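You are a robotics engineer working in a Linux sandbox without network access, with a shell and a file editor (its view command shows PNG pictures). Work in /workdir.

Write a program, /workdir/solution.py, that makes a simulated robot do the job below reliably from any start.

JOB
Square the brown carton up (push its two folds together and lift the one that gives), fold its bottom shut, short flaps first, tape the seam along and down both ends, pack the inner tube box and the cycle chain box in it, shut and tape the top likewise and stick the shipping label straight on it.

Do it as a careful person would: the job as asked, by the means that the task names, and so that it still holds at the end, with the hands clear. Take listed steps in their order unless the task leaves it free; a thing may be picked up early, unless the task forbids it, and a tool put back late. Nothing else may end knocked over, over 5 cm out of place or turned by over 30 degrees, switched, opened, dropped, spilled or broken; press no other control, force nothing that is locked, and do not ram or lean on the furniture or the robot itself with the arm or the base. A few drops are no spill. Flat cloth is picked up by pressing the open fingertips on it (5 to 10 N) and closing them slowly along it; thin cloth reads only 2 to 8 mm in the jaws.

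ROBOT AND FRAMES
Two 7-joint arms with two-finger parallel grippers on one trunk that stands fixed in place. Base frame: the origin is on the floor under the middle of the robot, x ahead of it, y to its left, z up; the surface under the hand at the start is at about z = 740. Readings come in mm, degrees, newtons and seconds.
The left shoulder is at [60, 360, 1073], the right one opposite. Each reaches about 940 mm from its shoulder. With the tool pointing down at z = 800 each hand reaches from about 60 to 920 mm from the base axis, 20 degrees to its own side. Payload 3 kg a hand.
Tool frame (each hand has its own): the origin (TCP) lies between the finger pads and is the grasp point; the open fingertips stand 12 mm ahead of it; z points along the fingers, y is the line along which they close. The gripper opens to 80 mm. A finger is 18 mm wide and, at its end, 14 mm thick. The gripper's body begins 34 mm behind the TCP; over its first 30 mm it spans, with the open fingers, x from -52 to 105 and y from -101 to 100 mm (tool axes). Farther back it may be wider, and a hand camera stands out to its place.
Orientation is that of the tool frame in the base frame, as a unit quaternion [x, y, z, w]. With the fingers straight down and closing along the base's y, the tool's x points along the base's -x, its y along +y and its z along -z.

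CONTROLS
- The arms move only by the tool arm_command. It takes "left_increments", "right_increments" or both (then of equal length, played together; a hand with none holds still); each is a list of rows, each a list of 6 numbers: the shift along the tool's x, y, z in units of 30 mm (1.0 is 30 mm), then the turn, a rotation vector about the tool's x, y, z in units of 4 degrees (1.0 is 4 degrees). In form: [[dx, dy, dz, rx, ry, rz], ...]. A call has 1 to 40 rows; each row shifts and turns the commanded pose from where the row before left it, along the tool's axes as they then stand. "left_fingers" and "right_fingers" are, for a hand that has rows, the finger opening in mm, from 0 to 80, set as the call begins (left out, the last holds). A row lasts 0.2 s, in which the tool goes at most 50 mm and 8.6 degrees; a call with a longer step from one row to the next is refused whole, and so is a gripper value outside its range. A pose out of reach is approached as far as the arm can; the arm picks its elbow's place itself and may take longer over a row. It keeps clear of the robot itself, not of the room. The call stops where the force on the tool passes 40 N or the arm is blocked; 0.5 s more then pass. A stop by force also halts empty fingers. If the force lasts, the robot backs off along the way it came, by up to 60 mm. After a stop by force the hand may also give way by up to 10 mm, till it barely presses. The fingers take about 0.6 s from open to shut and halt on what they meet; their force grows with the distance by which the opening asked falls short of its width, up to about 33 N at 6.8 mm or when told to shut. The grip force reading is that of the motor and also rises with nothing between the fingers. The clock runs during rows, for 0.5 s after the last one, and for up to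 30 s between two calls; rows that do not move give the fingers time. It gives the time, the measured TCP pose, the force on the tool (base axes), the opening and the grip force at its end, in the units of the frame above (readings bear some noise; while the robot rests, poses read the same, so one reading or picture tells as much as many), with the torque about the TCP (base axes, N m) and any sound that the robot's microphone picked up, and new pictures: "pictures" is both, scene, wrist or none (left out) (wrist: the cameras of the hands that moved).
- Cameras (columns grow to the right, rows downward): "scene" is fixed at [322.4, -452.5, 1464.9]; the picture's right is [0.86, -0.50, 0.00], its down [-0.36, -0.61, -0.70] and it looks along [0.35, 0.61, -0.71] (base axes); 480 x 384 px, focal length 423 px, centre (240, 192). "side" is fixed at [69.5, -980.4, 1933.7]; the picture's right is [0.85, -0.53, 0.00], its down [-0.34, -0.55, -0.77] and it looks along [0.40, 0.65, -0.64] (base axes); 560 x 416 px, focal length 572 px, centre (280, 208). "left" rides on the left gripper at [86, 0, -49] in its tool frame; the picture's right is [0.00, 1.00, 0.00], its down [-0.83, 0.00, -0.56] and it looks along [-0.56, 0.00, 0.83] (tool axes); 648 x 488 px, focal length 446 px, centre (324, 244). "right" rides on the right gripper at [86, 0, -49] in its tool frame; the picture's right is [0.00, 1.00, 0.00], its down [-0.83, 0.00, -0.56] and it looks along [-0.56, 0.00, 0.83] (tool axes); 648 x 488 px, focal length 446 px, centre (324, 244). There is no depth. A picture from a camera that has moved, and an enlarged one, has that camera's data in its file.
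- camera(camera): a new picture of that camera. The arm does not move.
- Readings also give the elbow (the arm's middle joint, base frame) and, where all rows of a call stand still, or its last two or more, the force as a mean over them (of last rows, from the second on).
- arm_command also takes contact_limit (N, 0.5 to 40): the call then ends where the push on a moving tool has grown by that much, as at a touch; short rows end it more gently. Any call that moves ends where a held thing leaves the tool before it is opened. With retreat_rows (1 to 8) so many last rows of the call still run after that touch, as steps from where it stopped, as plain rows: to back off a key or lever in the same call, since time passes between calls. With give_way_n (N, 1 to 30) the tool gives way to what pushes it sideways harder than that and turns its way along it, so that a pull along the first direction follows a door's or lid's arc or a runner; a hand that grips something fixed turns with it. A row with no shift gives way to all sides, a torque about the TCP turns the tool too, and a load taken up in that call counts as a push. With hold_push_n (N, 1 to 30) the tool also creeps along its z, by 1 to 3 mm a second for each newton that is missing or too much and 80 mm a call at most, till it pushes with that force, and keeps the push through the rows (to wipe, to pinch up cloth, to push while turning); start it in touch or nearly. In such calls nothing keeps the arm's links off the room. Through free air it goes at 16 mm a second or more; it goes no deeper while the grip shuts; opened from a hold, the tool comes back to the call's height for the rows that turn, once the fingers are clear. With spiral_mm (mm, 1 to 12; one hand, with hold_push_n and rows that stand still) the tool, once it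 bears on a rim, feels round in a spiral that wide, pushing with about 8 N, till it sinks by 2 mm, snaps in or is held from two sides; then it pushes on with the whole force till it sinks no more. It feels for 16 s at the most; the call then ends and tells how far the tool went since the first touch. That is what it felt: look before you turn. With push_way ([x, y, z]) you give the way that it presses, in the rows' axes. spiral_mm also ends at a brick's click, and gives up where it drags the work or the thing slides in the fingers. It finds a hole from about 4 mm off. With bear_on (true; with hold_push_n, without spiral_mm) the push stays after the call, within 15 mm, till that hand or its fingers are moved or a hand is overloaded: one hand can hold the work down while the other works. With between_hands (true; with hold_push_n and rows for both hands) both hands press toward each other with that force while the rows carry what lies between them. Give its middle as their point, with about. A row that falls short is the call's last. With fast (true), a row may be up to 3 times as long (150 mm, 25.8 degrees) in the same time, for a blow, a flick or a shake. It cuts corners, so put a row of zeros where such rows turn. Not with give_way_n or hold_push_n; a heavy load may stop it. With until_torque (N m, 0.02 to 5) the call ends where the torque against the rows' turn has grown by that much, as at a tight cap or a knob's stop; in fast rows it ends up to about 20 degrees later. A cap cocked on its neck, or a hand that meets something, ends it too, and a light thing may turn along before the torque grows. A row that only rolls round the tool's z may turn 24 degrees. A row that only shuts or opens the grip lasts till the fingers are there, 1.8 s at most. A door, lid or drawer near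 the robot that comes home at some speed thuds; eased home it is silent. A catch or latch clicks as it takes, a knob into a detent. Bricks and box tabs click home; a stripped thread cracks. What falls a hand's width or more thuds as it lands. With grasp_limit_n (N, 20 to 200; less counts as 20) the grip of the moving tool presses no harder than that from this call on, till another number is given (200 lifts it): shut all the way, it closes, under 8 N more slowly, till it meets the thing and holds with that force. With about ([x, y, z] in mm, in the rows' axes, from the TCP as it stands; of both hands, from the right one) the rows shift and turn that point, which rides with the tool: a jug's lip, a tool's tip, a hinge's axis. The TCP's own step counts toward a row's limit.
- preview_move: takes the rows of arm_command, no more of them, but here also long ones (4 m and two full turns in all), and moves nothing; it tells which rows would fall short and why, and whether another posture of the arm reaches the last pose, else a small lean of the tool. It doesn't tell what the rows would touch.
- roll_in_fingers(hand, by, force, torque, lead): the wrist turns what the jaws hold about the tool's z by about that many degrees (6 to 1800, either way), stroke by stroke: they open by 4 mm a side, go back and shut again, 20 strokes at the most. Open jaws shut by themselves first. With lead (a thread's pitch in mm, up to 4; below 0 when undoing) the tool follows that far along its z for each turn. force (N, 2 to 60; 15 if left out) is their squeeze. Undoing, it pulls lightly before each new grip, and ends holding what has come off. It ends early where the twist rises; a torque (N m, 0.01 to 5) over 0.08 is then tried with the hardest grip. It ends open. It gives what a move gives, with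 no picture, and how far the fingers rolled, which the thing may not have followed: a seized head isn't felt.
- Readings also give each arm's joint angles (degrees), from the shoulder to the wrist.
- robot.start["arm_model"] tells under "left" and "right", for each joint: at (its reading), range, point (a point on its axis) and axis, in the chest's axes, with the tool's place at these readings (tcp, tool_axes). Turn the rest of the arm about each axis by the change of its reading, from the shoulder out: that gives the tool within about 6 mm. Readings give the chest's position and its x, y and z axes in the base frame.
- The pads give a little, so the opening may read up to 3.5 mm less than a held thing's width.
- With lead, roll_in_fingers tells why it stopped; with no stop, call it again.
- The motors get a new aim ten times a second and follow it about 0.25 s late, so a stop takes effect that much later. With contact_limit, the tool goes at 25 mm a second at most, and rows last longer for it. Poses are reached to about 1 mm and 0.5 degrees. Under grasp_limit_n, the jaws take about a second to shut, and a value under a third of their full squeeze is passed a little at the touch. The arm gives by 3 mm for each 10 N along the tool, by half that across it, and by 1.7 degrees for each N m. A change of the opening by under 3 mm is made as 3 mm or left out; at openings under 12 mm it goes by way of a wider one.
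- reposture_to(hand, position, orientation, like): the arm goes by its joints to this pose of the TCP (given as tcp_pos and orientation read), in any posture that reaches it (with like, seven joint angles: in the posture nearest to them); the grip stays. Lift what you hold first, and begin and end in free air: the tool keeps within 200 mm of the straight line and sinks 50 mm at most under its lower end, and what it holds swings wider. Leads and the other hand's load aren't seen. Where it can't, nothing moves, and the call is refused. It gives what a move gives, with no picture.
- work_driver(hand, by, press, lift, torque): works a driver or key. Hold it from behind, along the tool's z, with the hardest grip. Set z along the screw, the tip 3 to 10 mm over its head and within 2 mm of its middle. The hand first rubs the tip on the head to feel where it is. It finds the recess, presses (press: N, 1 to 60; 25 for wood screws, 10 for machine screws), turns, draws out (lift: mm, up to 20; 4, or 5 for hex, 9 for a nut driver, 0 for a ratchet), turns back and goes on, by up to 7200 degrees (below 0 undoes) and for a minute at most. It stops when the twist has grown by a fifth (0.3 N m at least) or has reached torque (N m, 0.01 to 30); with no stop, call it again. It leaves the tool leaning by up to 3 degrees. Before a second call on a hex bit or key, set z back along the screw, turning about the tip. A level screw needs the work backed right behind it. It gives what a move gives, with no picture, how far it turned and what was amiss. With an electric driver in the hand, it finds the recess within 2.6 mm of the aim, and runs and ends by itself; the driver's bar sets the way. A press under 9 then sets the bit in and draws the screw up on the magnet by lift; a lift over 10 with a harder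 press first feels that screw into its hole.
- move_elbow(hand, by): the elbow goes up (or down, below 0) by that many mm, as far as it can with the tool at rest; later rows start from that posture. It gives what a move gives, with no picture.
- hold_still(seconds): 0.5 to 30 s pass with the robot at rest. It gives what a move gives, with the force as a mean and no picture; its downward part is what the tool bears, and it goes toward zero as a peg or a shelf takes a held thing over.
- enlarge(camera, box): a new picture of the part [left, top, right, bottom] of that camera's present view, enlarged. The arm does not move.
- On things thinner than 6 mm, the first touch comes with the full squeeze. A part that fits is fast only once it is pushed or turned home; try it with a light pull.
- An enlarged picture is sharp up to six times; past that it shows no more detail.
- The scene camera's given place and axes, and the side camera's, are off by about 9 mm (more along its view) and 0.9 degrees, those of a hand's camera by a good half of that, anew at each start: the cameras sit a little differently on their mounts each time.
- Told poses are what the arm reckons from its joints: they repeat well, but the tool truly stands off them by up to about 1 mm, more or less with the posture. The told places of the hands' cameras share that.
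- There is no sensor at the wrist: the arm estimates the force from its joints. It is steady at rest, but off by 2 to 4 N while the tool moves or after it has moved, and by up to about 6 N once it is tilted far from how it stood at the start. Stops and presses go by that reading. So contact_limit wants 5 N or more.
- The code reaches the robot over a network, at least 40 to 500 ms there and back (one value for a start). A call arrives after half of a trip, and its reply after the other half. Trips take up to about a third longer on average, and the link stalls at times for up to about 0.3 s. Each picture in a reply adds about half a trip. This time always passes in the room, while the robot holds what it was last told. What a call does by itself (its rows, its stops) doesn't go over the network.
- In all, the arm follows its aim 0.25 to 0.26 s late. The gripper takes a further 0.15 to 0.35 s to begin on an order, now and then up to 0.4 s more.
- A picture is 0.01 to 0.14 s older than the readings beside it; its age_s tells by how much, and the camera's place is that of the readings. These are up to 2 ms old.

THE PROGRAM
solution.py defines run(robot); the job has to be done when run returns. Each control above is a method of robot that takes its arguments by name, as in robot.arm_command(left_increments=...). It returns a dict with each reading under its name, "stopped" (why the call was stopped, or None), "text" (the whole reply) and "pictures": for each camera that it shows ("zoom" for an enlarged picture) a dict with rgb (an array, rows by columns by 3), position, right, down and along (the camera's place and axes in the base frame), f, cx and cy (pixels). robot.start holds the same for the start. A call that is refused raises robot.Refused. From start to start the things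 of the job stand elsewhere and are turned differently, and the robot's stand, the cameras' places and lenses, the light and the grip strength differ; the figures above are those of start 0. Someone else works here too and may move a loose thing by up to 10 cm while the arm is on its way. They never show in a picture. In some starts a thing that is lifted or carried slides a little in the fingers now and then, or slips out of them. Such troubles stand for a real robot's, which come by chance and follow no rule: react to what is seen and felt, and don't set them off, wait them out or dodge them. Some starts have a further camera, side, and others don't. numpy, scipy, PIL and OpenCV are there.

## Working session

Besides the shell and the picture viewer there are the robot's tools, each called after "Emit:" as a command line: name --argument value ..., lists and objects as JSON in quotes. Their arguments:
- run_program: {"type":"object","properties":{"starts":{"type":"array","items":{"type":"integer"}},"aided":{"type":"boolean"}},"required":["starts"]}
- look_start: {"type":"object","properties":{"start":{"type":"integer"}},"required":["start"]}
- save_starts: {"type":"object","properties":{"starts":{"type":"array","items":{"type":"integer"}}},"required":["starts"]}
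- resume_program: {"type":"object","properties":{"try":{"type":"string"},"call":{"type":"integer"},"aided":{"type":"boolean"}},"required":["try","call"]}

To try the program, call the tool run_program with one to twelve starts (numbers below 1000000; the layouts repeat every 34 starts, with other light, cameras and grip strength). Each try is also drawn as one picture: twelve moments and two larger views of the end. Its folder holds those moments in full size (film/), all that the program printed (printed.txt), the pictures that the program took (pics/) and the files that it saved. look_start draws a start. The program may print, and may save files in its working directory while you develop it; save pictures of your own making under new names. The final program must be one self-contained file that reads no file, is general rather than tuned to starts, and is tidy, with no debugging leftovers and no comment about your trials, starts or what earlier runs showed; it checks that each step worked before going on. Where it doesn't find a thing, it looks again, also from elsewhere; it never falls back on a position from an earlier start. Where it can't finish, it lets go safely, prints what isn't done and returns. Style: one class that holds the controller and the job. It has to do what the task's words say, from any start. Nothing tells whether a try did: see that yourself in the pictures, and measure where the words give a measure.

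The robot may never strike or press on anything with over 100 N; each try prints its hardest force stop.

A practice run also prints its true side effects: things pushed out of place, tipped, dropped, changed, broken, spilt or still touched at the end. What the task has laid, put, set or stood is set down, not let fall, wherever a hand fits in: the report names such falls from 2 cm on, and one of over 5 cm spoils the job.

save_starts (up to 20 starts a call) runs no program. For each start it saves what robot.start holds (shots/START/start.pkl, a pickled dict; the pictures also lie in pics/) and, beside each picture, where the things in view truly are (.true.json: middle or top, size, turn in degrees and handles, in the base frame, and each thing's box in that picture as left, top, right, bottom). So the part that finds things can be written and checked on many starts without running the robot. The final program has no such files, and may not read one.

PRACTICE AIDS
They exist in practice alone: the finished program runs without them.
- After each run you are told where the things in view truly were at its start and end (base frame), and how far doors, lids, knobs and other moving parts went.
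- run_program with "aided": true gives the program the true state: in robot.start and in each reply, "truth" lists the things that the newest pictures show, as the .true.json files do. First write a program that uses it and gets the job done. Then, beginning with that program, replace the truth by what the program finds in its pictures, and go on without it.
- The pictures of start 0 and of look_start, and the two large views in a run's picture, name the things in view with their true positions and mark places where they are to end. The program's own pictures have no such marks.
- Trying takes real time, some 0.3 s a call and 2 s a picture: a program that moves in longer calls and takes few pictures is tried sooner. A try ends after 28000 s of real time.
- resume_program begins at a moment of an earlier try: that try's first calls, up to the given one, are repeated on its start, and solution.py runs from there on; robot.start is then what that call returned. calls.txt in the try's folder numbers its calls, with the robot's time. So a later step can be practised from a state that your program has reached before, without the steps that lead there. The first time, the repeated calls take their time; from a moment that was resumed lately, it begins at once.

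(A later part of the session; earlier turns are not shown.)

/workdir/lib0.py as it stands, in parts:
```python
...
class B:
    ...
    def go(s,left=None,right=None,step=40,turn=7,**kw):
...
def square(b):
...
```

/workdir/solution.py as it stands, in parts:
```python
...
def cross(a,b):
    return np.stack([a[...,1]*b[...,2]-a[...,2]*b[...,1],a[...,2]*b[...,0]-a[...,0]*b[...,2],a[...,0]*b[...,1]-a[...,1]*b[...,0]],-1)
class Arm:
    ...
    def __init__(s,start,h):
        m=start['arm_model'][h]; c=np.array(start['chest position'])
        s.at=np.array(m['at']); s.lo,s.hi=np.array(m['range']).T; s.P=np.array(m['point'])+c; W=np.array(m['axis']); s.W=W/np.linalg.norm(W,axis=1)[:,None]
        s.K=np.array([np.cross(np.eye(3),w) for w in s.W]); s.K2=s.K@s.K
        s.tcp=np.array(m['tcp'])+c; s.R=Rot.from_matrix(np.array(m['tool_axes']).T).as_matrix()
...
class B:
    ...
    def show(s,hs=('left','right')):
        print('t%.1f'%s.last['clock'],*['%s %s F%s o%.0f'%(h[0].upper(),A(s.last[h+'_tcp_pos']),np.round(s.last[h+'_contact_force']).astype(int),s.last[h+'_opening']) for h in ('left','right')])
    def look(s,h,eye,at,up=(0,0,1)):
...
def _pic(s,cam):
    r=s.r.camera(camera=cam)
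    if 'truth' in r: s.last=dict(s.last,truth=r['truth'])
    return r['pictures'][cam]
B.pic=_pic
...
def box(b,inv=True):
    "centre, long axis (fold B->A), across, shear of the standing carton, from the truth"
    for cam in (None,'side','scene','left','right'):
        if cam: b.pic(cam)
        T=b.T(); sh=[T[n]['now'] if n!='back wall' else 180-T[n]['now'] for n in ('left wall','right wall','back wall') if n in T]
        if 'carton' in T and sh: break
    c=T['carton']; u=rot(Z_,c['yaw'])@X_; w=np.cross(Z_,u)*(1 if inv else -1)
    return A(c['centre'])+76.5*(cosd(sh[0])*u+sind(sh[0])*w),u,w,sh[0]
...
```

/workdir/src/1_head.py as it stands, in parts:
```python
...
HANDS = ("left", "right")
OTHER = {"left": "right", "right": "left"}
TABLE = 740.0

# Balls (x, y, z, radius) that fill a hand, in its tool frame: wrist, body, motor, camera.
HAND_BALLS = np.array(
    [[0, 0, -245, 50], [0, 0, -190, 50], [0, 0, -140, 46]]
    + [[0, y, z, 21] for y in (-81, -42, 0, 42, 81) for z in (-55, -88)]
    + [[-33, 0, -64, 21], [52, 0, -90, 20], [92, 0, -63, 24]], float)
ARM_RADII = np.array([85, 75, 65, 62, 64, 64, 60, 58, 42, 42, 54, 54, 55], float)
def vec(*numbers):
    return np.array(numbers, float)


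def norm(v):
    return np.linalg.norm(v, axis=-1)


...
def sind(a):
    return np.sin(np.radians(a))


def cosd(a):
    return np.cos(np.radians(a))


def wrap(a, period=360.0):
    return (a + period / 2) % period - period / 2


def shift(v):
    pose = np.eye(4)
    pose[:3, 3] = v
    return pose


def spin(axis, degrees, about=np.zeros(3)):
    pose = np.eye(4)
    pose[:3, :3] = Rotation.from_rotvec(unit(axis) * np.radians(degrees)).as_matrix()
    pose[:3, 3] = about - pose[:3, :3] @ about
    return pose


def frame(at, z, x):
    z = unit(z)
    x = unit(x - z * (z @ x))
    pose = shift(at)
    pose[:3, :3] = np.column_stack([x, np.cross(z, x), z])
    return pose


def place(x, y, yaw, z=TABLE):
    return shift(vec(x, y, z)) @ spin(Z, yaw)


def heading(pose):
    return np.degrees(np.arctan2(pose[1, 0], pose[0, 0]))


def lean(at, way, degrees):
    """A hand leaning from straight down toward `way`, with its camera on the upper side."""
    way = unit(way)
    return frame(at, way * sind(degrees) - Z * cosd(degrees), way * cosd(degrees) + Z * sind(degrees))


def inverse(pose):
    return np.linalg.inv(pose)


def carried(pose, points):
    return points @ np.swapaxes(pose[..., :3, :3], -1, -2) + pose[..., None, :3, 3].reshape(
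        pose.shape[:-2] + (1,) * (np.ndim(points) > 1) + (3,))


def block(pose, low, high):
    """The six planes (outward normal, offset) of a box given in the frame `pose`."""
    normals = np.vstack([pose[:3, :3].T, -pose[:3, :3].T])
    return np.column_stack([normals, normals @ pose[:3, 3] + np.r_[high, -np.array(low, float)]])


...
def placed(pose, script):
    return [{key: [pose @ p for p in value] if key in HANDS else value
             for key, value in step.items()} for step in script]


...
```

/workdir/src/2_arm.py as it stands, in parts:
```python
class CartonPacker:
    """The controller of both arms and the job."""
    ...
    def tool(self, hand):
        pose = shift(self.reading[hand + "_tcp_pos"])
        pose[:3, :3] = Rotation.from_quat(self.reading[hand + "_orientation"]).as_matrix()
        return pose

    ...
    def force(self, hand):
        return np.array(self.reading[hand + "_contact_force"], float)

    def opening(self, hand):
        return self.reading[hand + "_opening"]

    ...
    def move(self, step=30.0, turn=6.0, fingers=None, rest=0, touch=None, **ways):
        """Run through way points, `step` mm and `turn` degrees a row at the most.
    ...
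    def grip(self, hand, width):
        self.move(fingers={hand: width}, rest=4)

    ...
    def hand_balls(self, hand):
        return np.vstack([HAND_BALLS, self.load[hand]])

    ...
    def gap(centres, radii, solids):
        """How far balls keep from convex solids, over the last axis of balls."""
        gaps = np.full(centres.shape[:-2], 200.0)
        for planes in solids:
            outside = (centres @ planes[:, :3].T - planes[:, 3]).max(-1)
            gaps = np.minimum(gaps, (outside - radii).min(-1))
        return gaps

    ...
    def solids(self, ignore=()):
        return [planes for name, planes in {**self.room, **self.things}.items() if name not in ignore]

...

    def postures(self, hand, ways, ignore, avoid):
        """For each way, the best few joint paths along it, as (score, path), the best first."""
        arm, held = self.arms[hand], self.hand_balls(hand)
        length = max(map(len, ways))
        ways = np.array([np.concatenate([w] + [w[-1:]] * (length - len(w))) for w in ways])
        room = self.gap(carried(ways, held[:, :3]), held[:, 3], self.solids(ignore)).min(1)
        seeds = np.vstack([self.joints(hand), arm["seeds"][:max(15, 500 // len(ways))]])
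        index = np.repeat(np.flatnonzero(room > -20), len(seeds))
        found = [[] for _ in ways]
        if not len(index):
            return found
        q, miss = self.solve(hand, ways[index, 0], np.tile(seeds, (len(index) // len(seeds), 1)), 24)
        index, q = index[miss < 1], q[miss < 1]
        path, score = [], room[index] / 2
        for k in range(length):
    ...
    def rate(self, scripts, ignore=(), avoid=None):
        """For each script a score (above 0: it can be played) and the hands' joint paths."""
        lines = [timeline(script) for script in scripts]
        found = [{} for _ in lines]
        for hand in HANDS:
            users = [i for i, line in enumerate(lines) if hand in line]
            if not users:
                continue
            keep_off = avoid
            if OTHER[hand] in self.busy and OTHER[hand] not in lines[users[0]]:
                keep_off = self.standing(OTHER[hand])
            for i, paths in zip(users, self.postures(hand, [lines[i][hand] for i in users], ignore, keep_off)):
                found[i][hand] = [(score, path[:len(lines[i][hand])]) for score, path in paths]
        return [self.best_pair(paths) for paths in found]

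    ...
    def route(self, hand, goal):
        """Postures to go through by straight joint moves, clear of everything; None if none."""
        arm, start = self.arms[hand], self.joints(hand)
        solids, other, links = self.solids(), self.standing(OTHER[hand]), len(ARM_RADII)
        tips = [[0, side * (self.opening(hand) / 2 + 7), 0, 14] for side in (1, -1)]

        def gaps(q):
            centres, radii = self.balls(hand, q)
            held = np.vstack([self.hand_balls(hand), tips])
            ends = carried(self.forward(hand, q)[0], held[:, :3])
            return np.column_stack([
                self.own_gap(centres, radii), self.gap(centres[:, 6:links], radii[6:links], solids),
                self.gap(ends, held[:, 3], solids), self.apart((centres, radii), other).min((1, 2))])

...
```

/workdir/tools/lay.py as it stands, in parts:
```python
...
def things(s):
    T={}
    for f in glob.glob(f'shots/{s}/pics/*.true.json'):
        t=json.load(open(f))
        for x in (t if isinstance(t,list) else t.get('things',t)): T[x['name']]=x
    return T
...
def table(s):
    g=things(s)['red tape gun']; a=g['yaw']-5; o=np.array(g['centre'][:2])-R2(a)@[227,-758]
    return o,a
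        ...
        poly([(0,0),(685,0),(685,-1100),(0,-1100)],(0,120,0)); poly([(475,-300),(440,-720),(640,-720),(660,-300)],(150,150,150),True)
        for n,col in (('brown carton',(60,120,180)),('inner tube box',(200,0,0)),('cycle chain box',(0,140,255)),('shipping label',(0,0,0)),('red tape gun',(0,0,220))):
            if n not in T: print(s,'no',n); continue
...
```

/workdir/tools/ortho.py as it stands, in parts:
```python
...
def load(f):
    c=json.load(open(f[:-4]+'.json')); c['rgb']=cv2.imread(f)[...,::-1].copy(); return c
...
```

```bash
cd /workdir && python3 - <<'E'
import re
p='src/2_arm.py'; s=open(p).read()
s=s.replace('''    def postures(self, hand, ways, ignore, avoid):''','''    def postures(self, hand, ways, width, ignore, avoid):''')
s=s.replace('''        room = self.gap(carried(ways, held[:, :3]), held[:, 3], self.solids(ignore)).min(1)
''','''        tips = finger_balls(width)
        room = np.minimum(
            self.gap(carried(ways, held[:, :3]), held[:, 3], self.solids(ignore)),
            self.gap(carried(ways, tips[:, :3]), tips[:, 3], self.solids((*ignore, "table"))) + 5).min(1)
''')
s=s.replace('''            for i, paths in zip(users, self.postures(hand, [lines[i][hand] for i in users], ignore, keep_off)):
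''','''            widths = [step["fingers"][hand] for step in scripts[users[0]] if hand in step.get("fingers", ())]
            ways = [lines[i][hand] for i in users]
            for i, paths in zip(users, self.postures(
                    hand, ways, max(widths, default=self.opening(hand)), ignore, keep_off)):
''')
s=s.replace('''        tips = [[0, side * (self.opening(hand) / 2 + 7), 0, 14] for side in (1, -1)]
''','''        held = np.vstack([self.hand_balls(hand), finger_balls(self.opening(hand))])
''').replace('''            held = np.vstack([self.hand_balls(hand), tips])
''','')
open(p,'w').write(s)
p='src/1_head.py'; s=open(p).read()
s=s.replace('''def inverse(pose):''','''def by_tip(pose):
    """The hand moved so that the lower edge of its fingertips is where its grasp point was."""
    return pose @ shift(vec(7, 0, -11))


def finger_balls(width):
    return np.array([[0, side * (width / 2 + out), z, radius]
                     for side in (1, -1) for out, z, radius in ((7, 3, 10), (12, -20, 14))])


def corners(low, high):
    return np.array(list(itertools.product(*zip(low, high))), float)


def between(start, end, part):
    """The pose that part of the way from one pose to another."""
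    pose = shift(start[:3, 3] + part * (end[:3, 3] - start[:3, 3]))
    turn = Rotation.from_matrix(end[:3, :3] @ start[:3, :3].T).as_rotvec()
    pose[:3, :3] = Rotation.from_rotvec(part * turn).as_matrix() @ start[:3, :3]
    return pose


def inverse(pose):''')
open(p,'w').write(s)
E
cat > src/4_script.py <<'E'
    # ------------------------------------------------------------------ scripts
    # The flat carton's frame lies on the table at the fold that stays down, with x toward the
    # fold that gives. The standing carton's frame lies on the table under its middle, with y
    # along its seam; its rim frame is the same at the height of the short flaps' creases.

    @staticmethod
    def squaring():
        """Push the folds together, lift the one that gives and bend the tube well past square."""
        def pair(angle):
            squeeze = np.interp(angle, [8, 20, 35, 50, 70], [11, 6, 2, 1, 3])
            open_by, tipped = min(angle, 98), max(0, angle - 98)
            fold = vec(FLAT - 150 * cosd(open_by) - 220 * cosd(tipped), 0, 14.5 + 220 * sind(tipped))
            pusher = spin(Y, -max(0, open_by - 80)) @ frame(np.zeros(3), -Z, -X)
            if angle <= 51:
                at = fold + X * (squeeze - 9.5)
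            else:
                at = (fold + X * (70 * cosd(open_by) + squeeze) + Z * (70 * (sind(open_by) - sind(51)) + 45)
                      - carried(pusher, vec(-52, 0, -45)))
            up = Z * np.interp(angle, [50, 70], [0, 3])
            lifter = vec(FLAT + 9.5 + 2 * sind(open_by) - squeeze, 0, 14.5 + 146 * sind(open_by))
            return shift(at + up) @ pusher, frame(lifter + up, -Z, X)

        def both(angles, **how):
            return dict(zip(HANDS, zip(*map(pair, angles))), step=8, **how)

        left, right = pair(0)
        last_left, last_right = pair(85)
        return [
            dict(left=[shift(vec(-21, 0, h)) @ left for h in (110, 25)], fingers=dict(left=40, right=40),
                 right=[shift(vec(21, 0, h)) @ right for h in (110, 25)], step=15),
            dict(left=[shift(-21 * X) @ left, left], right=[shift(21 * X) @ right, right], step=5),
            both([3, 6, 9, 12, 16, 20]),
            both(range(25, 140, 5), rest=25),
            both(range(130, 80, -5)),
            dict(left=[shift(vec(-40, 0, 20)) @ last_left, shift(vec(-60, 0, 220)) @ last_left], step=15,
                 right=[shift(50 * X) @ last_right, shift(vec(50, 0, 130)) @ last_right])]

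    @staticmethod
    def swing(start, end, pivot, outline, lift):
        """Poses of a carton on its way from one rest to another, its outline `lift` over the table."""
        poses = [shift(lift * Z) @ start]
        for part in np.linspace(0, 1, 10)[1:]:
            pose = between(start @ shift(pivot), end @ shift(pivot), part) @ shift(-pivot)
            poses.append(shift(Z * (TABLE + lift - carried(pose, outline)[:, 2].min())) @ pose)
        return poses

    def standing_up(self, hand, lying, standing, grasp, height):
        """Pinch a long flap of the lying carton, swing it upright and set it down."""
        outline = corners((-77, -112, 0), (77, 112, height))
        way = self.swing(lying, standing, grasp[:3, 3], outline, 60)
        back = grasp @ shift(-60 * Z)
        return [
            {hand: [lying @ back], "fingers": {hand: 60}},
            {hand: [lying @ grasp], "step": 10},
            {"fingers": {hand: 0}, "rest": 4},
            {hand: [pose @ grasp for pose in way] + [shift(30 * Z) @ standing @ grasp], "step": 20, "turn": 4},
            {hand: [standing @ grasp], "step": 6},
            {"fingers": {hand: 40}, "rest": 4},
            {hand: [standing @ back], "step": 15}]

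    @staticmethod
    def short_flaps():
        """Push both short flaps in with spread fingers and hold them bent past flat."""
        def both(*points, **how):
            return dict(how, **{hand: [by_tip(lean(vec(0, side * (112 - inward), up), -side * Y, 62))
                                       for inward, up in points] for hand, side in zip(HANDS, (1, -1))})

        return [both((-35, 115), fingers=dict(left=60, right=60)), both((-35, 50), step=15),
                both((-8, 50), (4, 50), (16, 48), (25, 40), (25, 0), (24, -12), step=6, rest=40),
                both((24, 30), (0, 60), (-35, 120), step=15)]

    @staticmethod
    def long_flaps(folder, first):
        """One hand rolls each long flap over by its end; the other keeps down what is folded."""
        helper, end = OTHER[folder], Y if folder == "left" else -Y

        def pinch(side, angle, back=0):
            flap = Z * cosd(angle) - side * sind(angle)
            at = side * 77 + end * 97 + flap * 61 + Z * (4 - min(2, angle / 5))
            return frame(at, -end * sind(70) - flap * cosd(70), flap) @ shift(-back * Z)

        def holding(up, away=0):
            return frame(-first * 47 - end * away + Z * (4 + up), -Z, -first)

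        def pressing(angle, up=0, away=0):
            at = -end * (88 + away) + first * (77 - 45 * sind(angle)) + Z * (45 * cosd(angle) + 6 + up)
            return by_tip(lean(at, end, 60))

        def straddling(up, aside=0, away=0):
            return by_tip(lean(end * (88 + away) - first * aside + Z * (4 + up), -end, 55))

        def roll(side, start, stop):
            return [pinch(side, a) for a in np.linspace(start, stop, abs(stop - start) // 4 + 1)]

        return [
            {helper: [holding(130), holding(60)], folder: [pinch(first, 0, 55)], "step": 20,
             "fingers": {helper: 80, folder: 40}},
            {helper: [holding(-3)], folder: [pinch(first, 0)], "step": 8},
            {"fingers": {folder: 0}, "rest": 4},
            {folder: roll(first, 0, 40), "step": 6},
            {helper: [holding(120), holding(150, 100)], "step": 20},
            {folder: roll(first, 40, 68), "step": 6},
            {helper: [pressing(68, 90, 20), pressing(68, 25)], "fingers": {helper: 0}},
            {helper: [pressing(68, 4)], "step": 6},
            {"fingers": {folder: 10}, "rest": 3},
            {folder: [pinch(first, 68, 50)], "step": 12},
            {helper: [pressing(80), pressing(90), pressing(90, -6)], "step": 10},
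            {folder: [pinch(-first, 0, 55), pinch(-first, 0, 40)], "fingers": {folder: 40}},
            {folder: [pinch(-first, 0)], "step": 8},
            {"fingers": {folder: 0}, "rest": 4},
            {folder: roll(-first, 0, 68), "step": 6, "rest": 20},
            {folder: roll(-first, 68, 40), "step": 6},
            {"fingers": {folder: 20}, "rest": 3},
            {folder: [pinch(-first, 40, 55)], "step": 12},
            {folder: [straddling(100, 10, 40), straddling(70, 10)], "fingers": {folder: 70}},
            {folder: [straddling(45, 10), straddling(25, 5), straddling(8), straddling(-3)], "step": 6},
            {helper: [pressing(90, 110, 30)], "step": 20, "rest": 30},
            {folder: [straddling(50), straddling(110, 0, 30)], "step": 10}]

    @staticmethod
    def squeezing(way, grips, width):
        """Take the carton between both hands, carry it through the poses `way` and let go.

        `grips` tells each hand's pose where it touches, in the carton's frame."""
        def both(poses, out, up=0, **how):
            return dict(how, **{hand: [shift(up * Z) @ pose @ shift(X * np.sign(grip[0, 3]) * out) @ grip
                                       for pose in poses] for hand, grip in grips.items()})

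        return [both(way[:1], 18, 110, fingers=dict(left=width, right=width)), both(way[:1], 18, step=15),
                both(way[:1], -SQUEEZE, step=4), both(way[1:-1], -SQUEEZE, step=12, turn=4),
                both(way[-1:], -SQUEEZE, step=4), both(way[-1:], 18, step=4), both(way[-1:], 18, 110, step=15)]

    def turning(self, start, end, rim, left_side, slant):
        """Lift the carton by the tops of its long walls and put it down turned."""
        grips = {hand: lean(vec(side * 85.5, 0, rim - 1), side * X, -slant)
                 for hand, side in zip(HANDS, (left_side, -left_side))}
        way = [shift(12 * Z) @ between(start, end, part) for part in np.linspace(0, 1, 7)]
        return self.squeezing([start, *way, end], grips, 50)

    def laying_down(self, start, end, roll):
        """Lift the upturned carton by its long walls and lay it on an end wall."""
        middle = vec(0, 8, 120)
        grips = {hand: spin(X, roll, middle) @ by_tip(lean(middle + side * 78 * X, -side * X, 62))
                 for hand, side in zip(HANDS, (1, -1))}
        way = self.swing(start, end, middle, corners((-77, -112, 0), (77, 112, 169)), 15)
        return self.squeezing([start, *way, end], grips, 50)

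    @staticmethod
    def gun_at(along, up, tilt):
        """The gun with its roller's centre there over the seam and its handle tilted back."""
        return shift(vec(0, along, up)) @ spin(X, tilt) @ frame(np.zeros(3), -X, -Z) @ shift(-ROLLER)

    def taping(self, grasp, slant, tilt):
        """Roll tape up the first end, along the seam and down the other, in the top's frame."""
        def gun(*points, **how):
            return dict(how, right=[self.gun_at(*point) @ grasp for point in points])

        def holder(*heights, **how):
            return dict(how, left=[by_tip(lean(vec(0, 25, h), -Y, slant)) for h in heights])

        def steadier(*heights, **how):
            return dict(how, left=[lean(vec(55 + max(0, h - 20), 0, h), -X, 30) @ shift(-12 * Z) for h in heights])

        return [
            dict(holder(130, 65, fingers=dict(left=70)), **gun((-165, 90, tilt))),
            holder(-5, step=6),
            gun((-150, -42, tilt), step=15),
            gun((-120, -42, tilt), step=4),
            gun((-120, -8, tilt), step=4),
            gun((-127, 0, tilt), (-125, 22, tilt), (-104, 24, 10), step=6),
            gun((-104, 10, 10), step=4),
            gun((-70, 10, 10), step=5),
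            dict(left=[by_tip(lean(vec(0, 25, 90), -Y, slant)), steadier(190)["left"][0]], step=25),
            gun((-20, 10, -10), (40, 10, -30), (100, 10, -45), step=7),
            steadier(20, step=20),
            steadier(-6, step=5),
            gun((108, 20, -47), (135, 18, -47), (135, -10, -47), step=6),
            gun((120, -10, -47), step=4),
            gun((120, -45, -47), step=4),
            gun((119, -45, -35), step=4, turn=2),
            dict(gun((150, -45, -35), (150, 90, -35), step=12), **steadier(20, 130))]

E
python3 - <<'E'
p='/workdir/src/1_head.py'; s=open(p).read()
s=s.replace('''TABLE = 740.0
''','''TABLE = 740.0

FLAT = 370.3                     # the flat carton from fold to fold
UPTURNED, UPRIGHT = 163.0, 89.0  # the short flaps' creases over the table, either way up
SQUEEZE = 6.0                    # how far each hand aims into the wall to carry the carton
ROLLER = np.array([141.0, -50.0, 0.0])  # in the gun's frame: x from handle to nose, z up as it lies
''')
open(p,'w').write(s)
E
cat > tools/lays.py <<'E'
# per-layout truth (dev only): table frame, things
import json,glob,pickle,numpy as np
def truth(s):
    th={}
    for f in sorted(glob.glob(f'/workdir/shots/{s}/pics/*.true.json')):
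        for t in json.load(open(f))['things']: th[t['name']]=t
    return th
def start(s): return pickle.load(open(f'/workdir/shots/{s}/start.pkl','rb'))
E
python3 - <<'E'
import sys; sys.path.insert(0,'/workdir/tools')
from lays import *
for s in (1,3,6,8,18,23,32,12,14,27,29):
    t=truth(s); print(s,[(k[:14],v.get('centre',v.get('top')),v.get('yaw'),v.get('axis')) for k,v in t.items() if 'wall' not in k and 'flap' not in k or (s in (12,14,27,29) and 'back top' in k)])
E
```

```text
1 [('brown carton', [546.0, 135.0, 742.0], -93.0, None), ('inner tube box', [513.0, 367.0, 764.0], 94.0, None), ('brown carton i', [507.0, 137.0, 818.0], -93.0, None), ('cycle chain bo', [408.0, 386.0, 756.0], -106.0, None), ('shipping label', [659.0, 435.0, 815.0], -119.0, None), ('carton leaflet', [879.0, -38.0, 873.0], -82.0, None)]
3 [('brown carton', [518.0, 163.0, 742.0], -66.0, None), ('inner tube box', [551.0, 414.0, 764.0], 27.0, None), ('brown carton i', [482.0, 147.0, 818.0], -66.0, None), ('cycle chain bo', [738.0, 280.0, 756.0], -41.0, None), ('shipping label', [730.0, 456.0, 815.0], -110.0, None), ('label feeder', [754.0, 447.0, 777.0], -110.0, None)]
6 [('brown carton', [660.0, 153.0, 742.0], -81.0, None), ('inner tube box', [546.0, 392.0, 764.0], 97.0, None), ('brown carton i', [621.0, 147.0, 818.0], -81.0, None), ('cycle chain bo', [461.0, 333.0, 756.0], -80.0, None), ('shipping label', [677.0, 447.0, 815.0], -89.0, None)]
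8 [('brown carton', [505.0, 163.0, 742.0], -56.0, None), ('inner tube box', [554.0, 388.0, 764.0], -139.0, None), ('brown carton i', [473.0, 140.0, 818.0], -56.0, None), ('cycle chain bo', [394.0, 428.0, 756.0], 60.0, None), ('shipping label', [689.0, 383.0, 815.0], -112.0, None), ('label feeder', [714.0, 373.0, 777.0], -112.0, None)]
18 [('brown carton', [614.0, 124.0, 742.0], -87.0, None), ('inner tube box', [635.0, 370.0, 764.0], 174.0, None), ('brown carton i', [574.0, 122.0, 818.0], -87.0, None), ('cycle chain bo', [488.0, 465.0, 756.0], -65.0, None), ('shipping label', [773.0, 378.0, 815.0], -78.0, None)]
23 [('brown carton', [628.0, 145.0, 742.0], -90.0, None), ('inner tube box', [645.0, 334.0, 764.0], 100.0, None), ('brown carton i', [588.0, 145.0, 818.0], -90.0, None), ('cycle chain bo', [490.0, 351.0, 756.0], -120.0, None), ('shipping label', [733.0, 385.0, 815.0], -90.0, None)]
32 [('brown carton', [673.0, 117.0, 742.0], -99.0, None), ('inner tube box', [667.0, 395.0, 764.0], -140.0, None), ('brown carton i', [634.0, 123.0, 818.0], -99.0, None), ('cycle chain bo', [559.0, 425.0, 756.0], -83.0, None), ('shipping label', [803.0, 425.0, 815.0], -116.0, None)]
12 [('inner tube box', [813.0, -100.0, 764.0], -138.0, None), ('brown carton i', [653.0, -232.0, 818.0], -147.0, None), ('cycle chain bo', [762.0, -1.0, 756.0], 73.0, None), ('shipping label', [925.0, -204.0, 815.0], -116.0, None), ('brown carton b', [595.0, -417.0, 751.0], None, [0.84, 0.55, 0.0]), ('red tape gun', [437.0, -555.0, 769.0], -40.0, None)]
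14 [('inner tube box', [840.0, -84.0, 764.0], -131.0, None), ('brown carton i', [708.0, -246.0, 818.0], -125.0, None), ('cycle chain bo', [769.0, -27.0, 756.0], -140.0, None), ('shipping label', [932.0, -176.0, 815.0], -135.0, None), ('red tape gun', [437.0, -555.0, 769.0], -40.0, None)]
27 [('inner tube box', [775.0, -56.0, 764.0], -166.0, None), ('brown carton i', [640.0, -344.0, 818.0], -127.0, None), ('cycle chain bo', [641.0, -112.0, 756.0], 58.0, None), ('shipping label', [841.0, -168.0, 815.0], -136.0, None), ('brown carton b', [647.0, -538.0, 751.0], None, [0.6, 0.8, 0.0]), ('red tape gun', [367.0, -625.0, 769.0], -40.0, None), ('carton leaflet', [796.0, -650.0, 873.0], -142.0, None)]
29 [('inner tube box', [734.0, -48.0, 764.0], 123.0, None), ('brown carton i', [597.0, -268.0, 818.0], -105.0, None), ('cycle chain bo', [819.0, 34.0, 756.0], -7.0, None), ('shipping label', [826.0, -128.0, 815.0], -130.0, None), ('red tape gun', [438.0, -555.0, 769.0], -40.0, None), ('brown carton b', [677.0, -445.0, 751.0], None, [0.26, 0.96, 0.0]), ('hub cone', [299.0, -674.0, 747.0], -135.0, None)]
```

```bash
cd /workdir && cat > src/5_job.py <<'E'
    # ------------------------------------------------------------------ choosing where to work

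    def spots(self, yaws, low, high, spacing=40):
        """Poses on the table at which that outline lies on it, clear of all other things."""
        ring = outline_points(low, high)
        poses = np.array([place(x, y, yaw) for x in np.arange(250, 800, spacing)
                          for y in np.arange(-500, 450, spacing) for yaw in yaws])
        points = carried(poses, ring + 20 * Z)
        on_table = (points @ self.edge[:3] - self.edge[3]).min(1)
        clear = self.gap(points, 0, self.solids(("table", "carton")))
        near = norm(poses[:, :2, 3] - self.home) < 230
        return poses[(on_table > 0) & (clear > 25) & near]

    def best_spots(self, spots, tests, costs=0.0, keep=(24, 10, 6)):
        """The spots at which one of each test's scripts can be played best, the best first."""
        scores, costs = np.full(len(spots), 20.0), costs + np.zeros(len(spots))
        for test, count in zip(tests, keep):
            scripts = [test(spot) for spot in spots]
            rated = self.rate([s for options in scripts for s in options], ("carton",))
            scores = np.minimum(scores, np.reshape([s for s, _ in rated], (len(spots), -1)).max(1))
            order = np.argsort(costs - scores + 100 * (scores < 0))[:count]
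            spots, scores, costs = spots[order], scores[order], costs[order]
        return spots, scores

    def closing_spots(self, rim):
        raised = shift(rim * Z)
        return self.best_spots(self.spots((-30, -15, 0, 15), (-90, -125), (90, 125)), [
            lambda spot: [placed(spot @ raised, self.short_flaps())],
            lambda spot: [placed(spot @ raised, self.long_flaps(*v)) for v in FOLDS]])[0]

    def taping_spots(self, rim):
        raised = shift((rim + 6) * Z)
        self.load["right"] = self.gun_balls(GUN_GRASP)
        spots = self.best_spots(self.spots((70, 85, 100, 115), (-90, -125), (90, 125)), [
            lambda spot: [[step for step in placed(spot @ raised, self.taping(GUN_GRASP, 15, 20))
                           if "left" not in step]],
            lambda spot: [placed(spot @ raised, self.taping(GUN_GRASP, slant, 20)) for slant in (0, 25)]],
            keep=(40, 10))[0]
        self.load["right"] = np.zeros((0, 4))
        return spots

    @staticmethod
    def gun_balls(grasp):
        return np.column_stack([carried(inverse(grasp), GUN_BALLS[:, :3]), GUN_BALLS[:, 3]])

    # ------------------------------------------------------------------ the job

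    def square_up(self):
        flat = self.see_flat()
        script = placed(flat, self.squaring())
        self.prepare("square the carton", [script], ignore=("carton",))
        self.play(script)

    def stand_up(self, lying, sides, rim):
        height, options = rim + 78, []
        for spot in self.closing_spots(rim)[:4]:
            for hand, side, slant, flip, turn in itertools.product(HANDS, sides, (-45, 0, 45), (0, 180), (0, 180)):
                grasp = lean(vec(side * 75, 0, height - 14), Y, slant) @ spin(Z, flip)
                standing = spot @ spin(Z, turn)
                if (lying[:3, :3] @ grasp[:3, 2])[2] < 0.1 and np.trace(lying[:3, :3].T @ standing[:3, :3]) > -0.5:
                    options.append(self.standing_up(hand, lying, standing, grasp, height))
        self.play(options[self.prepare("stand the carton up", options, ignore=("carton",))])

    def fold_short_flaps(self, rim):
        script = placed(self.see_carton(rim, 0) @ shift(rim * Z), self.short_flaps())
        self.prepare("fold the short flaps", [script], ignore=("carton",))
        self.play(script)

    def fold_long_flaps(self, rim):
        pose = self.see_carton(rim, 0) @ shift(rim * Z)
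        options = [placed(pose, self.long_flaps(*v)) for v in FOLDS]
        self.play(options[self.prepare("fold the long flaps", options, ignore=("carton",))])

    def turn_for_tape(self, rim):
        start = self.see_carton(rim, 0)
        options = [self.turning(start, spot @ spin(Z, turn), rim, side, slant)
                   for spot in self.taping_spots(rim)[:5] for turn, side in ((0, 1), (180, -1))
                   for slant in (5, 20)]
        self.play(options[self.prepare("turn the carton", options, ignore=("carton",))])

    def turn_over(self):
        start = self.see_carton(UPTURNED, 90)
        options = []
        for dx, dy, yaw in itertools.product((0, 50), (0,), (0,)):
            end = (shift(vec(dx, dy, 0)) @ start @ spin(Z, yaw) @ shift(vec(0, 120, 111)) @ spin(X, 90))
            options += [self.laying_down(start, end, roll) for roll in (-60, -45, -30)]
        self.play(options[self.prepare("lay the carton down", options, ignore=("carton",))])

E
cat > src/9_tail.py <<'E'

def run(robot):
    CartonPacker(robot).run()
E
python3 - <<'E'
p='/workdir/src/1_head.py'; s=open(p).read()
s=s.replace('''def between(''','''def outline_points(low, high):
    """Points along a rectangle in the plane z = 0."""
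    ring = corners(low, high)[[0, 1, 3, 2, 0]]
    points = np.concatenate([np.linspace(a, b, 8, endpoint=False) for a, b in zip(ring, ring[1:])])
    return np.column_stack([points, np.zeros(len(points))])


def between(''')
s=s.replace('''
# Balls (x''','''GUN_GRASP = np.array([[-1, 0, 0, -38], [0, 1, 0, -17], [0, 0, -1, 0], [0, 0, 0, 1]], float)
GUN_BALLS = np.array([[-140, -17, 0, 20], [-90, -17, 0, 20], [35, 10, 0, 58], [135, -40, 0, 32]], float)
FOLDS = [(hand, side * X) for hand in HANDS for side in (1, -1)]

# Balls (x''')
open(p,'w').write(s)
E
cat > src/dev.py <<'E'

# ======================= development harness =======================
import pickle, base64, time, traceback, zlib
np.set_printoptions(precision=1, suppress=True, linewidth=170)
def xyz(T): return '(%.0f,%.0f,%.0f|%.0f)'%(*T[:3,3],heading(T))
class Counted:
    def __init__(s,r,n=0): s.r=r; s.n=n; s.start=r.start; s.Refused=r.Refused; s.truth={}; s.eat(r.start)
    def eat(s,a):
        for t in a.get('truth',[]): s.truth[t['name'].replace('brown carton ','').replace('brown carton','carton')]=dict(t,n=s.n)
    def __getattr__(s,k):
        def f(**kw):
            s.n+=1; a=getattr(s.r,k)(**kw)
            if a.get('pictures'): s.eat(a)
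            return a
        return f
class Dev(CartonPacker):
    verbose=True
    def save(s,tag):
        d={k:v for k,v in s.__dict__.items() if k not in('robot','reading')}
        pickle.dump((s.robot.n,d,s.robot.truth),open('ck_%s.pkl'%tag,'wb')); print('== %s call %d t%.0f cpu%.0f'%(tag,s.robot.n,s.reading['clock'],time.process_time()))
    def show(s,tag=''):
        print(tag,'#%d'%s.robot.n,*['%s %s F%s o%.0f'%(h[0].upper(),np.round(s.tool(h)[:3,3]).astype(int),np.round(s.force(h)).astype(int),s.opening(h)) for h in HANDS],s.sounds[-3:] if s.sounds else '')
    def play(s,script):
        for st in script:
            s.move(**st)
            if s.verbose>1: s.show()
    def prepare(s,what,scripts,costs=0.0,ignore=()):
        t=time.process_time(); rate=s.rate; got=[]
        def spy(*a,**k):
            r=rate(*a,**k); got.append(r); return r
        s.rate=spy
        try: i=CartonPacker.prepare(s,what,scripts,costs,ignore)
        except RuntimeError: print('  FAILED',what,np.sort([x for x,_ in got[0]])[::-1][:5]); raise
        finally: del s.rate
        if s.verbose: print('  %s: option %d/%d score %.1f cpu %.1f #%d'%(what,i,len(scripts),got[0][i][0],time.process_time()-t,s.robot.n))
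        return i
    def T(s,*names):
        n0=s.robot.n
        for cam in ('side','scene','left','right'):
            s.robot.camera(camera=cam)
            if all(s.robot.truth.get(k,{}).get('n',-1)>n0 for k in names): break
        else: print('  (stale truth)',[k for k in names if s.robot.truth.get(k,{}).get('n',-1)<=n0])
        return s.robot.truth
    def st(s,*names):
        T=s.T('carton',*names); c=T['carton']
        print('    C',c['centre'],c['yaw'],c['tilt'],' '.join('%s=%.0f'%(''.join(w[0] if w!='back' else 'K' for w in n.split()),t['now']) for n,t in sorted(T.items()) if 'now' in t and t['n']>=c['n']),*[(k[:5],T[k]['centre'],T[k]['yaw'],T[k]['tilt']) for k in names])
    def true_room(s,origin,yaw,T):
        F=place(*origin,yaw); s.table=F
        big=lambda lo,hi:block(F,lo,hi)
        s.room['left']=big((-3e3,0,0),(3e3,99,3e3))[[4]]; s.room['back']=big((685,0,0),(999,1,1))[[3]]
        L=F@shift(vec(457,-510,0))@spin(Z,-4.5)
        s.room['leaflet']=np.vstack([block(L@spin(Y,35),(0,-215,0),(300,215,325))[[1,3,4]],[[0,0,1,1010]]])
        s.edge=-big((0,0,0),(1,1,1))[3]; s.home=carried(F,vec(170,-480,0))[:2]; s.at={}
        for k,n,h in (('blue','inner tube box',(58,26,24)),('orange','cycle chain box',(50,27,16)),('label','shipping label',None),('gun','red tape gun',(153,63,29))):
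            t=T.get(n) or dict(centre=carried(F,vec(227,-758,29)),yaw=yaw+5)
            s.at[k]=place(*t['centre'][:2],t['yaw'],t['centre'][2])
            s.things[k]=block(s.at[k],-vec(*h),h) if h else block(s.at[k],(-60,-33,-75),(60,85,1))
class Aided(Dev):
    def see_flat(s):
        c=s.T('carton')['carton']; F=place(*c['centre'][:2],c['yaw'])@shift(-110*X); s.things['carton']=block(F,(0,-121,0),(371,121,14)); return F
    def see_tube(s):
        T=s.T('carton','back bottom flap'); F=place(*T['back bottom flap']['pivot'][:2],T['carton']['yaw'],T['back bottom flap']['pivot'][2])
        P=F@frame(vec(0,166,-75),-Y,Z); s.things['carton']=block(P,(-80,-135,0),(80,135,241)); return P
    def see_carton(s,rim,yaw):
        T=s.T('carton'); c=T['carton']; sh=[T[n]['now'] if n!='back wall' else 180-T[n]['now'] for n in ('left wall','right wall','back wall') if T.get(n,{}).get('n',-1)>=c['n']] or [90]
        u=spin(Z,c['yaw'])[:3,0]; w=np.cross(Z,u)*(1 if rim>100 else -1); p=vec(*c['centre'])+76.5*(cosd(sh[0])*u+sind(sh[0])*w)
        P=place(*p[:2],yaw+wrap(c['yaw']+90-yaw,180)); s.things['carton']=block(P,(-80,-115,0),(80,115,rim+80)); print('   carton',xyz(P),sh[0]); return P
def run(robot):
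    r=Counted(robot)
    if 'arm_model' not in r.start: r.start=dict(pickle.loads(zlib.decompress(base64.b64decode(START))),**r.start)
    b=KIND(r)
    if STATE:
        r.n,d,tr=pickle.loads(zlib.decompress(base64.b64decode(STATE))); b.__dict__.update(d); r.truth=dict(tr,**r.truth)
    try: main(b)
    except Exception:
        print(''.join(traceback.format_exc().splitlines(True)[-9:])[-900:]); b.show(); print(b.reading['text'][-300:]); r.camera(camera='side')
E
cat > tools/build.py <<'E'
#!/usr/bin/env python3
# build.py [RUN:TAG]  -> dev solution.py ;  build.py final
import sys,glob,pickle,zlib,base64,re
src=''.join(open(f).read() for f in sorted(glob.glob('/workdir/src/[0-9]*.py')))
if sys.argv[1:]==['final']: open('/workdir/solution.py','w').write(src); sys.exit()
enc=lambda b:repr(base64.b64encode(zlib.compress(b)))
state='None'; s=9
if len(sys.argv)>1:
    r,tag=sys.argv[1].split(':'); d=sorted(glob.glob(f'/workdir/runs/{r}_*'))[0]; s=int(d.split('start')[1])%34
    b=open(glob.glob(f'{d}/**/ck_{tag}.pkl',recursive=True)[0],'rb').read(); state=enc(b); print('resume',d.split('/')[-1],'call',pickle.loads(b)[0])
st=pickle.load(open(f'/workdir/shots/{s}/start.pkl','rb'))
open('/workdir/solution.py','w').write(src+open('/workdir/src/dev.py').read()+'STATE=%s\nSTART=%s\n'%(state,enc(pickle.dumps({k:st[k] for k in('arm_model','chest position')})))+open('/workdir/exp.py').read())
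E
chmod +x tools/build.py
cat > exp.py <<'E'
KIND=Aided
def main(b):
    b.true_room((375,575),0,b.T('inner tube box','cycle chain box','shipping label')); b.verbose=2
    b.turn_for_tape(UPTURNED); b.st(); b.save('turned')
    b.turn_over(); b.st(); b.save('laid')
E
tools/build.py
```

```text
(no output)
```

Emit:
resume_program --try "048_start9" --call 158 --aided true

```text
start 9: the program ran to its end; ended at 330 s after 10 calls; force stops 1, the hardest at 47 N; side effects: spares carton back is still touched; spares gun is still touched; picture: runs/049_start9/film.png
truly, at the start (base frame, mm): brown carton middle [578.0, 195.0, 742.0], turned -90.0 degrees; inner tube box middle [561.0, 505.0, 764.0], turned -116.0 degrees; brown carton inside top [538.0, 195.0, 818.0], turned -90.0 degrees; cycle chain box middle [463.0, 425.0, 756.0], turned -95.0 degrees; shipping label middle [683.0, 435.0, 815.0], turned -90.0 degrees; brown carton back bottom flap middle [494.0, 45.0, 751.0], turned to 0.0 degrees (shut 90.0, open 0.0); brown carton back wall middle [578.0, 45.0, 751.0], turned to 178.0 degrees (shut 90.0, open 0.0); brown carton front bottom flap middle [494.0, 195.0, 742.0], turned to 0.0 degrees (shut 90.0, open 0.0); brown carton left bottom flap middle [498.0, 230.0, 748.0], turned to 0.0 degrees (shut 90.0, open 0.0); brown carton left wall middle [578.0, 230.0, 748.0], turned to 2.0 degrees (shut 90.0, open 0.0); brown carton back top flap middle [662.0, 45.0, 751.0], turned to 0.0 degrees (shut 90.0, open 0.0); brown carton front top flap middle [662.0, 195.0, 742.0], turned to 0.0 degrees (shut 90.0, open 0.0); red tape gun middle [602.0, -183.0, 769.0], turned 5.0 degrees; brown carton left top flap middle [658.0,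 230.0, 748.0], turned to 0.0 degrees (shut 90.0, open 0.0)
truly, at the end (base frame, mm): brown carton middle [449.0, 88.0, 861.0], turned -89.0 degrees; inner tube box middle [561.0, 505.0, 764.0], turned -116.0 degrees; brown carton inside top [526.0, 90.0, 901.0], turned -89.0 degrees; cycle chain box middle [463.0, 425.0, 756.0], turned -95.0 degrees; shipping label middle [683.0, 435.0, 815.0], turned -90.0 degrees; brown carton back wall middle [603.0, 92.0, 862.0], turned to 90.2 degrees (shut 90.0, open 0.0); brown carton back bottom flap middle [565.0, 91.0, 907.0], turned to 90.3 degrees (shut 90.0, open 0.0); brown carton front bottom flap middle [488.0, 89.0, 907.0], turned to 90.3 degrees (shut 90.0, open 0.0); red tape gun middle [463.0, 102.0, 940.0], turned -15.0 degrees; brown carton left bottom flap middle [524.0, 164.0, 903.0], turned to 90.0 degrees (shut 90.0, open 0.0); brown carton right bottom flap middle [528.0, 16.0, 903.0], turned to 90.0 degrees (shut 90.0, open 0.0); brown carton back top flap middle [603.0, 92.0, 778.0], turned to 0.4 degrees (shut 90.0, open 0.0); brown carton front top flap middle [451.0, 88.0, 778.0], turned to 2.5 degrees (shut 90.0, open 0.0); brown carton left wall middle [524.0, 202.0, 861.0], turned to 89.8 degrees (shut 90.0, open 0.0); brown carton right wall middle [529.0, -22.0, 861.0], turned to 89.8 degrees (shut 90.0, open 0.0); brown carton left top flap middle [524.0, 202.0, 782.0], turned to 0.1 degrees (shut 90.0, open 0.0)
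truly, parts that move: brown carton back bottom flap turns from 90 (shut) to 0 (open) degrees: 0 at the start, 0 to 90.4 on the way, 90.3 at the end; brown carton back wall turns from 90 (shut) to 0 (open) degrees: 178 at the start, 90.2 to 178 on the way, 90.2 at the end; brown carton front bottom flap turns from 90 (shut) to 0 (open) degrees: 0 at the start, 0 to 90.3 on the way, 90.3 at the end; brown carton left bottom flap turns from 90 (shut) to 0 (open) degrees: 0 at the start, 0 to 90.1 on the way, 90 at the end; brown carton left wall turns from 90 (shut) to 0 (open) degrees: 2 at the start, 2 to 89.8 on the way, 89.8 at the end; brown carton back top flap turns from 90 (shut) to 0 (open) degrees: 0 at the start, 0 to 6 on the way, 0.4 at the end; brown carton front top flap turns from 90 (shut) to 0 (open) degrees: 0 at the start, 0 to 2.5 on the way, 2.5 at the end; brown carton left top flap turns from 90 (shut) to 0 (open) degrees: 0 at the start, 0 to 0.1 on the way, 0.1 at the end
   carton (523,89,740|0) 89.8
  turn the carton: option 1/20 score 19.1 cpu 0.4 #6
 #7 L [ 627   89 1012] F[0 1 1] o50 R [ 421   88 1012] F[-1  0 -2] o50 
 #8 L [628  90 902] F[4 1 2] o50 R [419  91 909] F[-9 -1 12] o49 
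  File "solution.py", line 785, in turn_for_tape
    self.play(options[self.prepare("turn the carton", options, ignore=("carton",))])
    ~~~~~~~~~^^^^^^^^^^^^^^^^^^^^^^^^^^^^^^^^^^^^^^^^^^^^^^^^^^^^^^^^^^^^^^^^^^^^^^^
  File "solution.py", line 822, in play
    s.move(**st)
    ~~~~~~^^^^^^
  File "solution.py", line 247, in move
    raise RuntimeError("a move fell short: %s" % (stopped or "out of reach"))
RuntimeError: a move fell short: stopped in row 6 (right hand): the force on the tool passed its limit at 47 N (the readings are from after the stop); the commanded pose is now the measured one

 #9 L [617  93 903] F[6 0 1] o50 R [432  96 921] F[-4 -2  4] o50 
t position: [0.0, -0.1, 1073.2]
chest axes: [[1.0, 0.0, 0.0001], [0.0, 1.0, 0.0], [-0.0001, 0.0, 1.0]]
stops so far: 1, the hardest at 47 N
stopped in row 6 (right hand): the force on the tool passed its limit at 47 N (the readings are from after the stop); the commanded pose is now the measured one
```

```bash
cd /workdir && cat >> src/5_job.py <<'E'
    def take_gun(self):
        gun = self.at["gun"]
        grasp = gun @ GUN_GRASP
        script = [dict(right=[shift(110 * Z) @ grasp], fingers=dict(right=60)), dict(right=[grasp], step=12),
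                  dict(fingers=dict(right=0), rest=4), dict(right=[shift(200 * Z) @ grasp], step=20)]
        self.prepare("take the tape gun", [script], ignore=("gun",))
        self.play(script)
        del self.things["gun"]
        self.load["right"] = self.gun_balls(GUN_GRASP)
        return GUN_GRASP

    def put_gun_back(self, grasp):
        grasp = self.at["gun"] @ grasp
        script = [dict(right=[shift(h * Z) @ grasp for h in (200, 20)], step=20), dict(right=[grasp], step=4),
                  dict(fingers=dict(right=50), rest=4), dict(right=[shift(120 * Z) @ grasp], step=20)]
        self.prepare("put the tape gun back", [script], ignore=("table",))
        self.play(script)
        self.load["right"] = np.zeros((0, 4))
        self.things["gun"] = block(self.at["gun"], (-153, -63, -29), (153, 63, 29))

    def tape(self, rim):
        top = self.see_carton(rim, 90) @ shift((rim + 6) * Z)
        grasp = self.take_gun()
        options = [placed(top, self.taping(grasp, slant, tilt)) for slant in (0, 12, 25) for tilt in (20, 10, 30)]
        self.play(options[self.prepare("tape the seam", options, 0.2 * np.arange(9), ignore=("carton",))])
        self.put_gun_back(grasp)

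E
cat > exp.py <<'E'
KIND=Aided
def main(b):
    b.true_room((375,575),0,b.T('inner tube box','cycle chain box','shipping label'))
    b.square_up(); b.st(); b.save('squared')
    b.stand_up(b.see_tube(),(1,),UPTURNED); b.st(); b.save('stood')
    b.fold_short_flaps(UPTURNED); b.st(); b.save('short')
    b.fold_long_flaps(UPTURNED); b.st(); b.save('long')
    b.verbose=2
    b.turn_for_tape(UPTURNED); b.st(); b.save('turned')
    b.tape(UPTURNED); b.st(); print(b.sounds); b.save('taped')
    b.turn_over(); b.st(); b.save('laid')
E
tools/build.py
```

```text
(no output)
```

Emit:
run_program --starts '[9]' --aided true

```text
start 9: the program ran to its end; ended at 2 s after 3 calls; force stops 0; side effects: none; picture: runs/050_start9/film.png
truly, at the start (base frame, mm): brown carton middle [578.0, 195.0, 742.0], turned -90.0 degrees; inner tube box middle [561.0, 505.0, 764.0], turned -116.0 degrees; brown carton inside top [538.0, 195.0, 818.0], turned -90.0 degrees; cycle chain box middle [463.0, 425.0, 756.0], turned -95.0 degrees; shipping label middle [683.0, 435.0, 815.0], turned -90.0 degrees; brown carton back bottom flap middle [494.0, 45.0, 751.0], turned to 0.0 degrees (shut 90.0, open 0.0); brown carton back wall middle [578.0, 45.0, 751.0], turned to 178.0 degrees (shut 90.0, open 0.0); brown carton front bottom flap middle [494.0, 195.0, 742.0], turned to 0.0 degrees (shut 90.0, open 0.0); brown carton left bottom flap middle [498.0, 230.0, 748.0], turned to 0.0 degrees (shut 90.0, open 0.0); brown carton left wall middle [578.0, 230.0, 748.0], turned to 2.0 degrees (shut 90.0, open 0.0); brown carton back top flap middle [662.0, 45.0, 751.0], turned to 0.0 degrees (shut 90.0, open 0.0); brown carton front top flap middle [662.0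, 195.0, 742.0], turned to 0.0 degrees (shut 90.0, open 0.0); red tape gun middle [602.0, -183.0, 769.0], turned 5.0 degrees; brown carton left top flap middle [658.0, 230.0, 748.0], turned to 0.0 degrees (shut 90.0, open 0.0)
truly, at the end (base frame, mm): brown carton middle [578.0, 195.0, 742.0], turned -90.0 degrees; inner tube box middle [561.0, 505.0, 764.0], turned -116.0 degrees; brown carton inside top [538.0, 195.0, 818.0], turned -90.0 degrees; cycle chain box middle [463.0, 425.0, 756.0], turned -95.0 degrees; shipping label middle [683.0, 435.0, 815.0], turned -90.0 degrees; brown carton back bottom flap middle [494.0, 45.0, 751.0], turned to 0.0 degrees (shut 90.0, open 0.0); brown carton back wall middle [578.0, 45.0, 751.0], turned to 178.0 degrees (shut 90.0, open 0.0); brown carton front bottom flap middle [494.0, 195.0, 742.0], turned to 0.0 degrees (shut 90.0, open 0.0); brown carton left bottom flap middle [498.0, 230.0, 748.0], turned to 0.0 degrees (shut 90.0, open 0.0); brown carton left wall middle [578.0, 230.0, 748.0], turned to 2.0 degrees (shut 90.0, open 0.0); brown carton back top flap middle [662.0, 45.0, 751.0], turned to 0.0 degrees (shut 90.0, open 0.0); brown carton front top flap middle [662.0, 195.0, 742.0], turned to 0.0 degrees (shut 90.0, open 0.0); red tape gun middle [602.0, -183.0, 769.0], turned 5.0 degrees; brown carton left top flap middle [658.0, 230.0, 748.0], turned to 0.0 degrees (shut 90.0, open 0.0)
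truly, parts that move: brown carton back bottom flap turns from 90 (shut) to 0 (open) degrees: 0 at the start, 0 to 0 on the way, 0 at the end; brown carton back wall turns from 90 (shut) to 0 (open) degrees: 178 at the start, 178 to 178 on the way, 178 at the end; brown carton front bottom flap turns from 90 (shut) to 0 (open) degrees: 0 at the start, 0 to 0 on the way, 0 at the end; brown carton left bottom flap turns from 90 (shut) to 0 (open) degrees: 0 at the start, 0 to 0 on the way, 0 at the end; brown carton left wall turns from 90 (shut) to 0 (open) degrees: 2 at the start, 2 to 2 on the way, 2 at the end; brown carton back top flap turns from 90 (shut) to 0 (open) degrees: 0 at the start, 0 to 0 on the way, 0 at the end; brown carton front top flap turns from 90 (shut) to 0 (open) degrees: 0 at the start, 0 to 0 on the way, 0 at the end; brown carton left top flap turns from 90 (shut) to 0 (open) degrees: 0 at the start, 0 to 0 on the way, 0 at the end
  FAILED square the carton [-3.5]
  File "solution.py", line 757, in square_up
    self.prepare("square the carton", [script], ignore=("carton",))
    ~~~~~~~~~~~~^^^^^^^^^^^^^^^^^^^^^^^^^^^^^^^^^^^^^^^^^^^^^^^^^^^
  File "solution.py", line 856, in prepare
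    try: i=CartonPacker.prepare(s,what,scripts,costs,ignore)
           ~~~~~~~~~~~~~~~~~~~~^^^^^^^^^^^^^^^^^^^^^^^^^^^^^
  File "solution.py", line 429, in prepare
    raise RuntimeError("the arms find no way to " + what)
RuntimeError: the arms find no way to square the carton

 #2 L [ 320  460 1085] F[0 0 0] o80 R [ 406   57 1071] F[0 0 0] o80 
: [0.0, 0.0, 0.0]
right_ft_torque: [0.0, 0.0, 0.0]
right_opening: 80.1
right_finger_force: 0.0
right_joint angles: [45.5, -1.0, 4.7, 119.7, 0.0, 61.3, 50.2]
right_elbow: [109.0, -299.9, 1390.0]
chest position: [0.1, -0.1, 1073.2]
chest axes: [[1.0, 0.0004, 0.0], [-0.0004, 1.0, 0.0], [0.0, 0.0, 1.0]]
```

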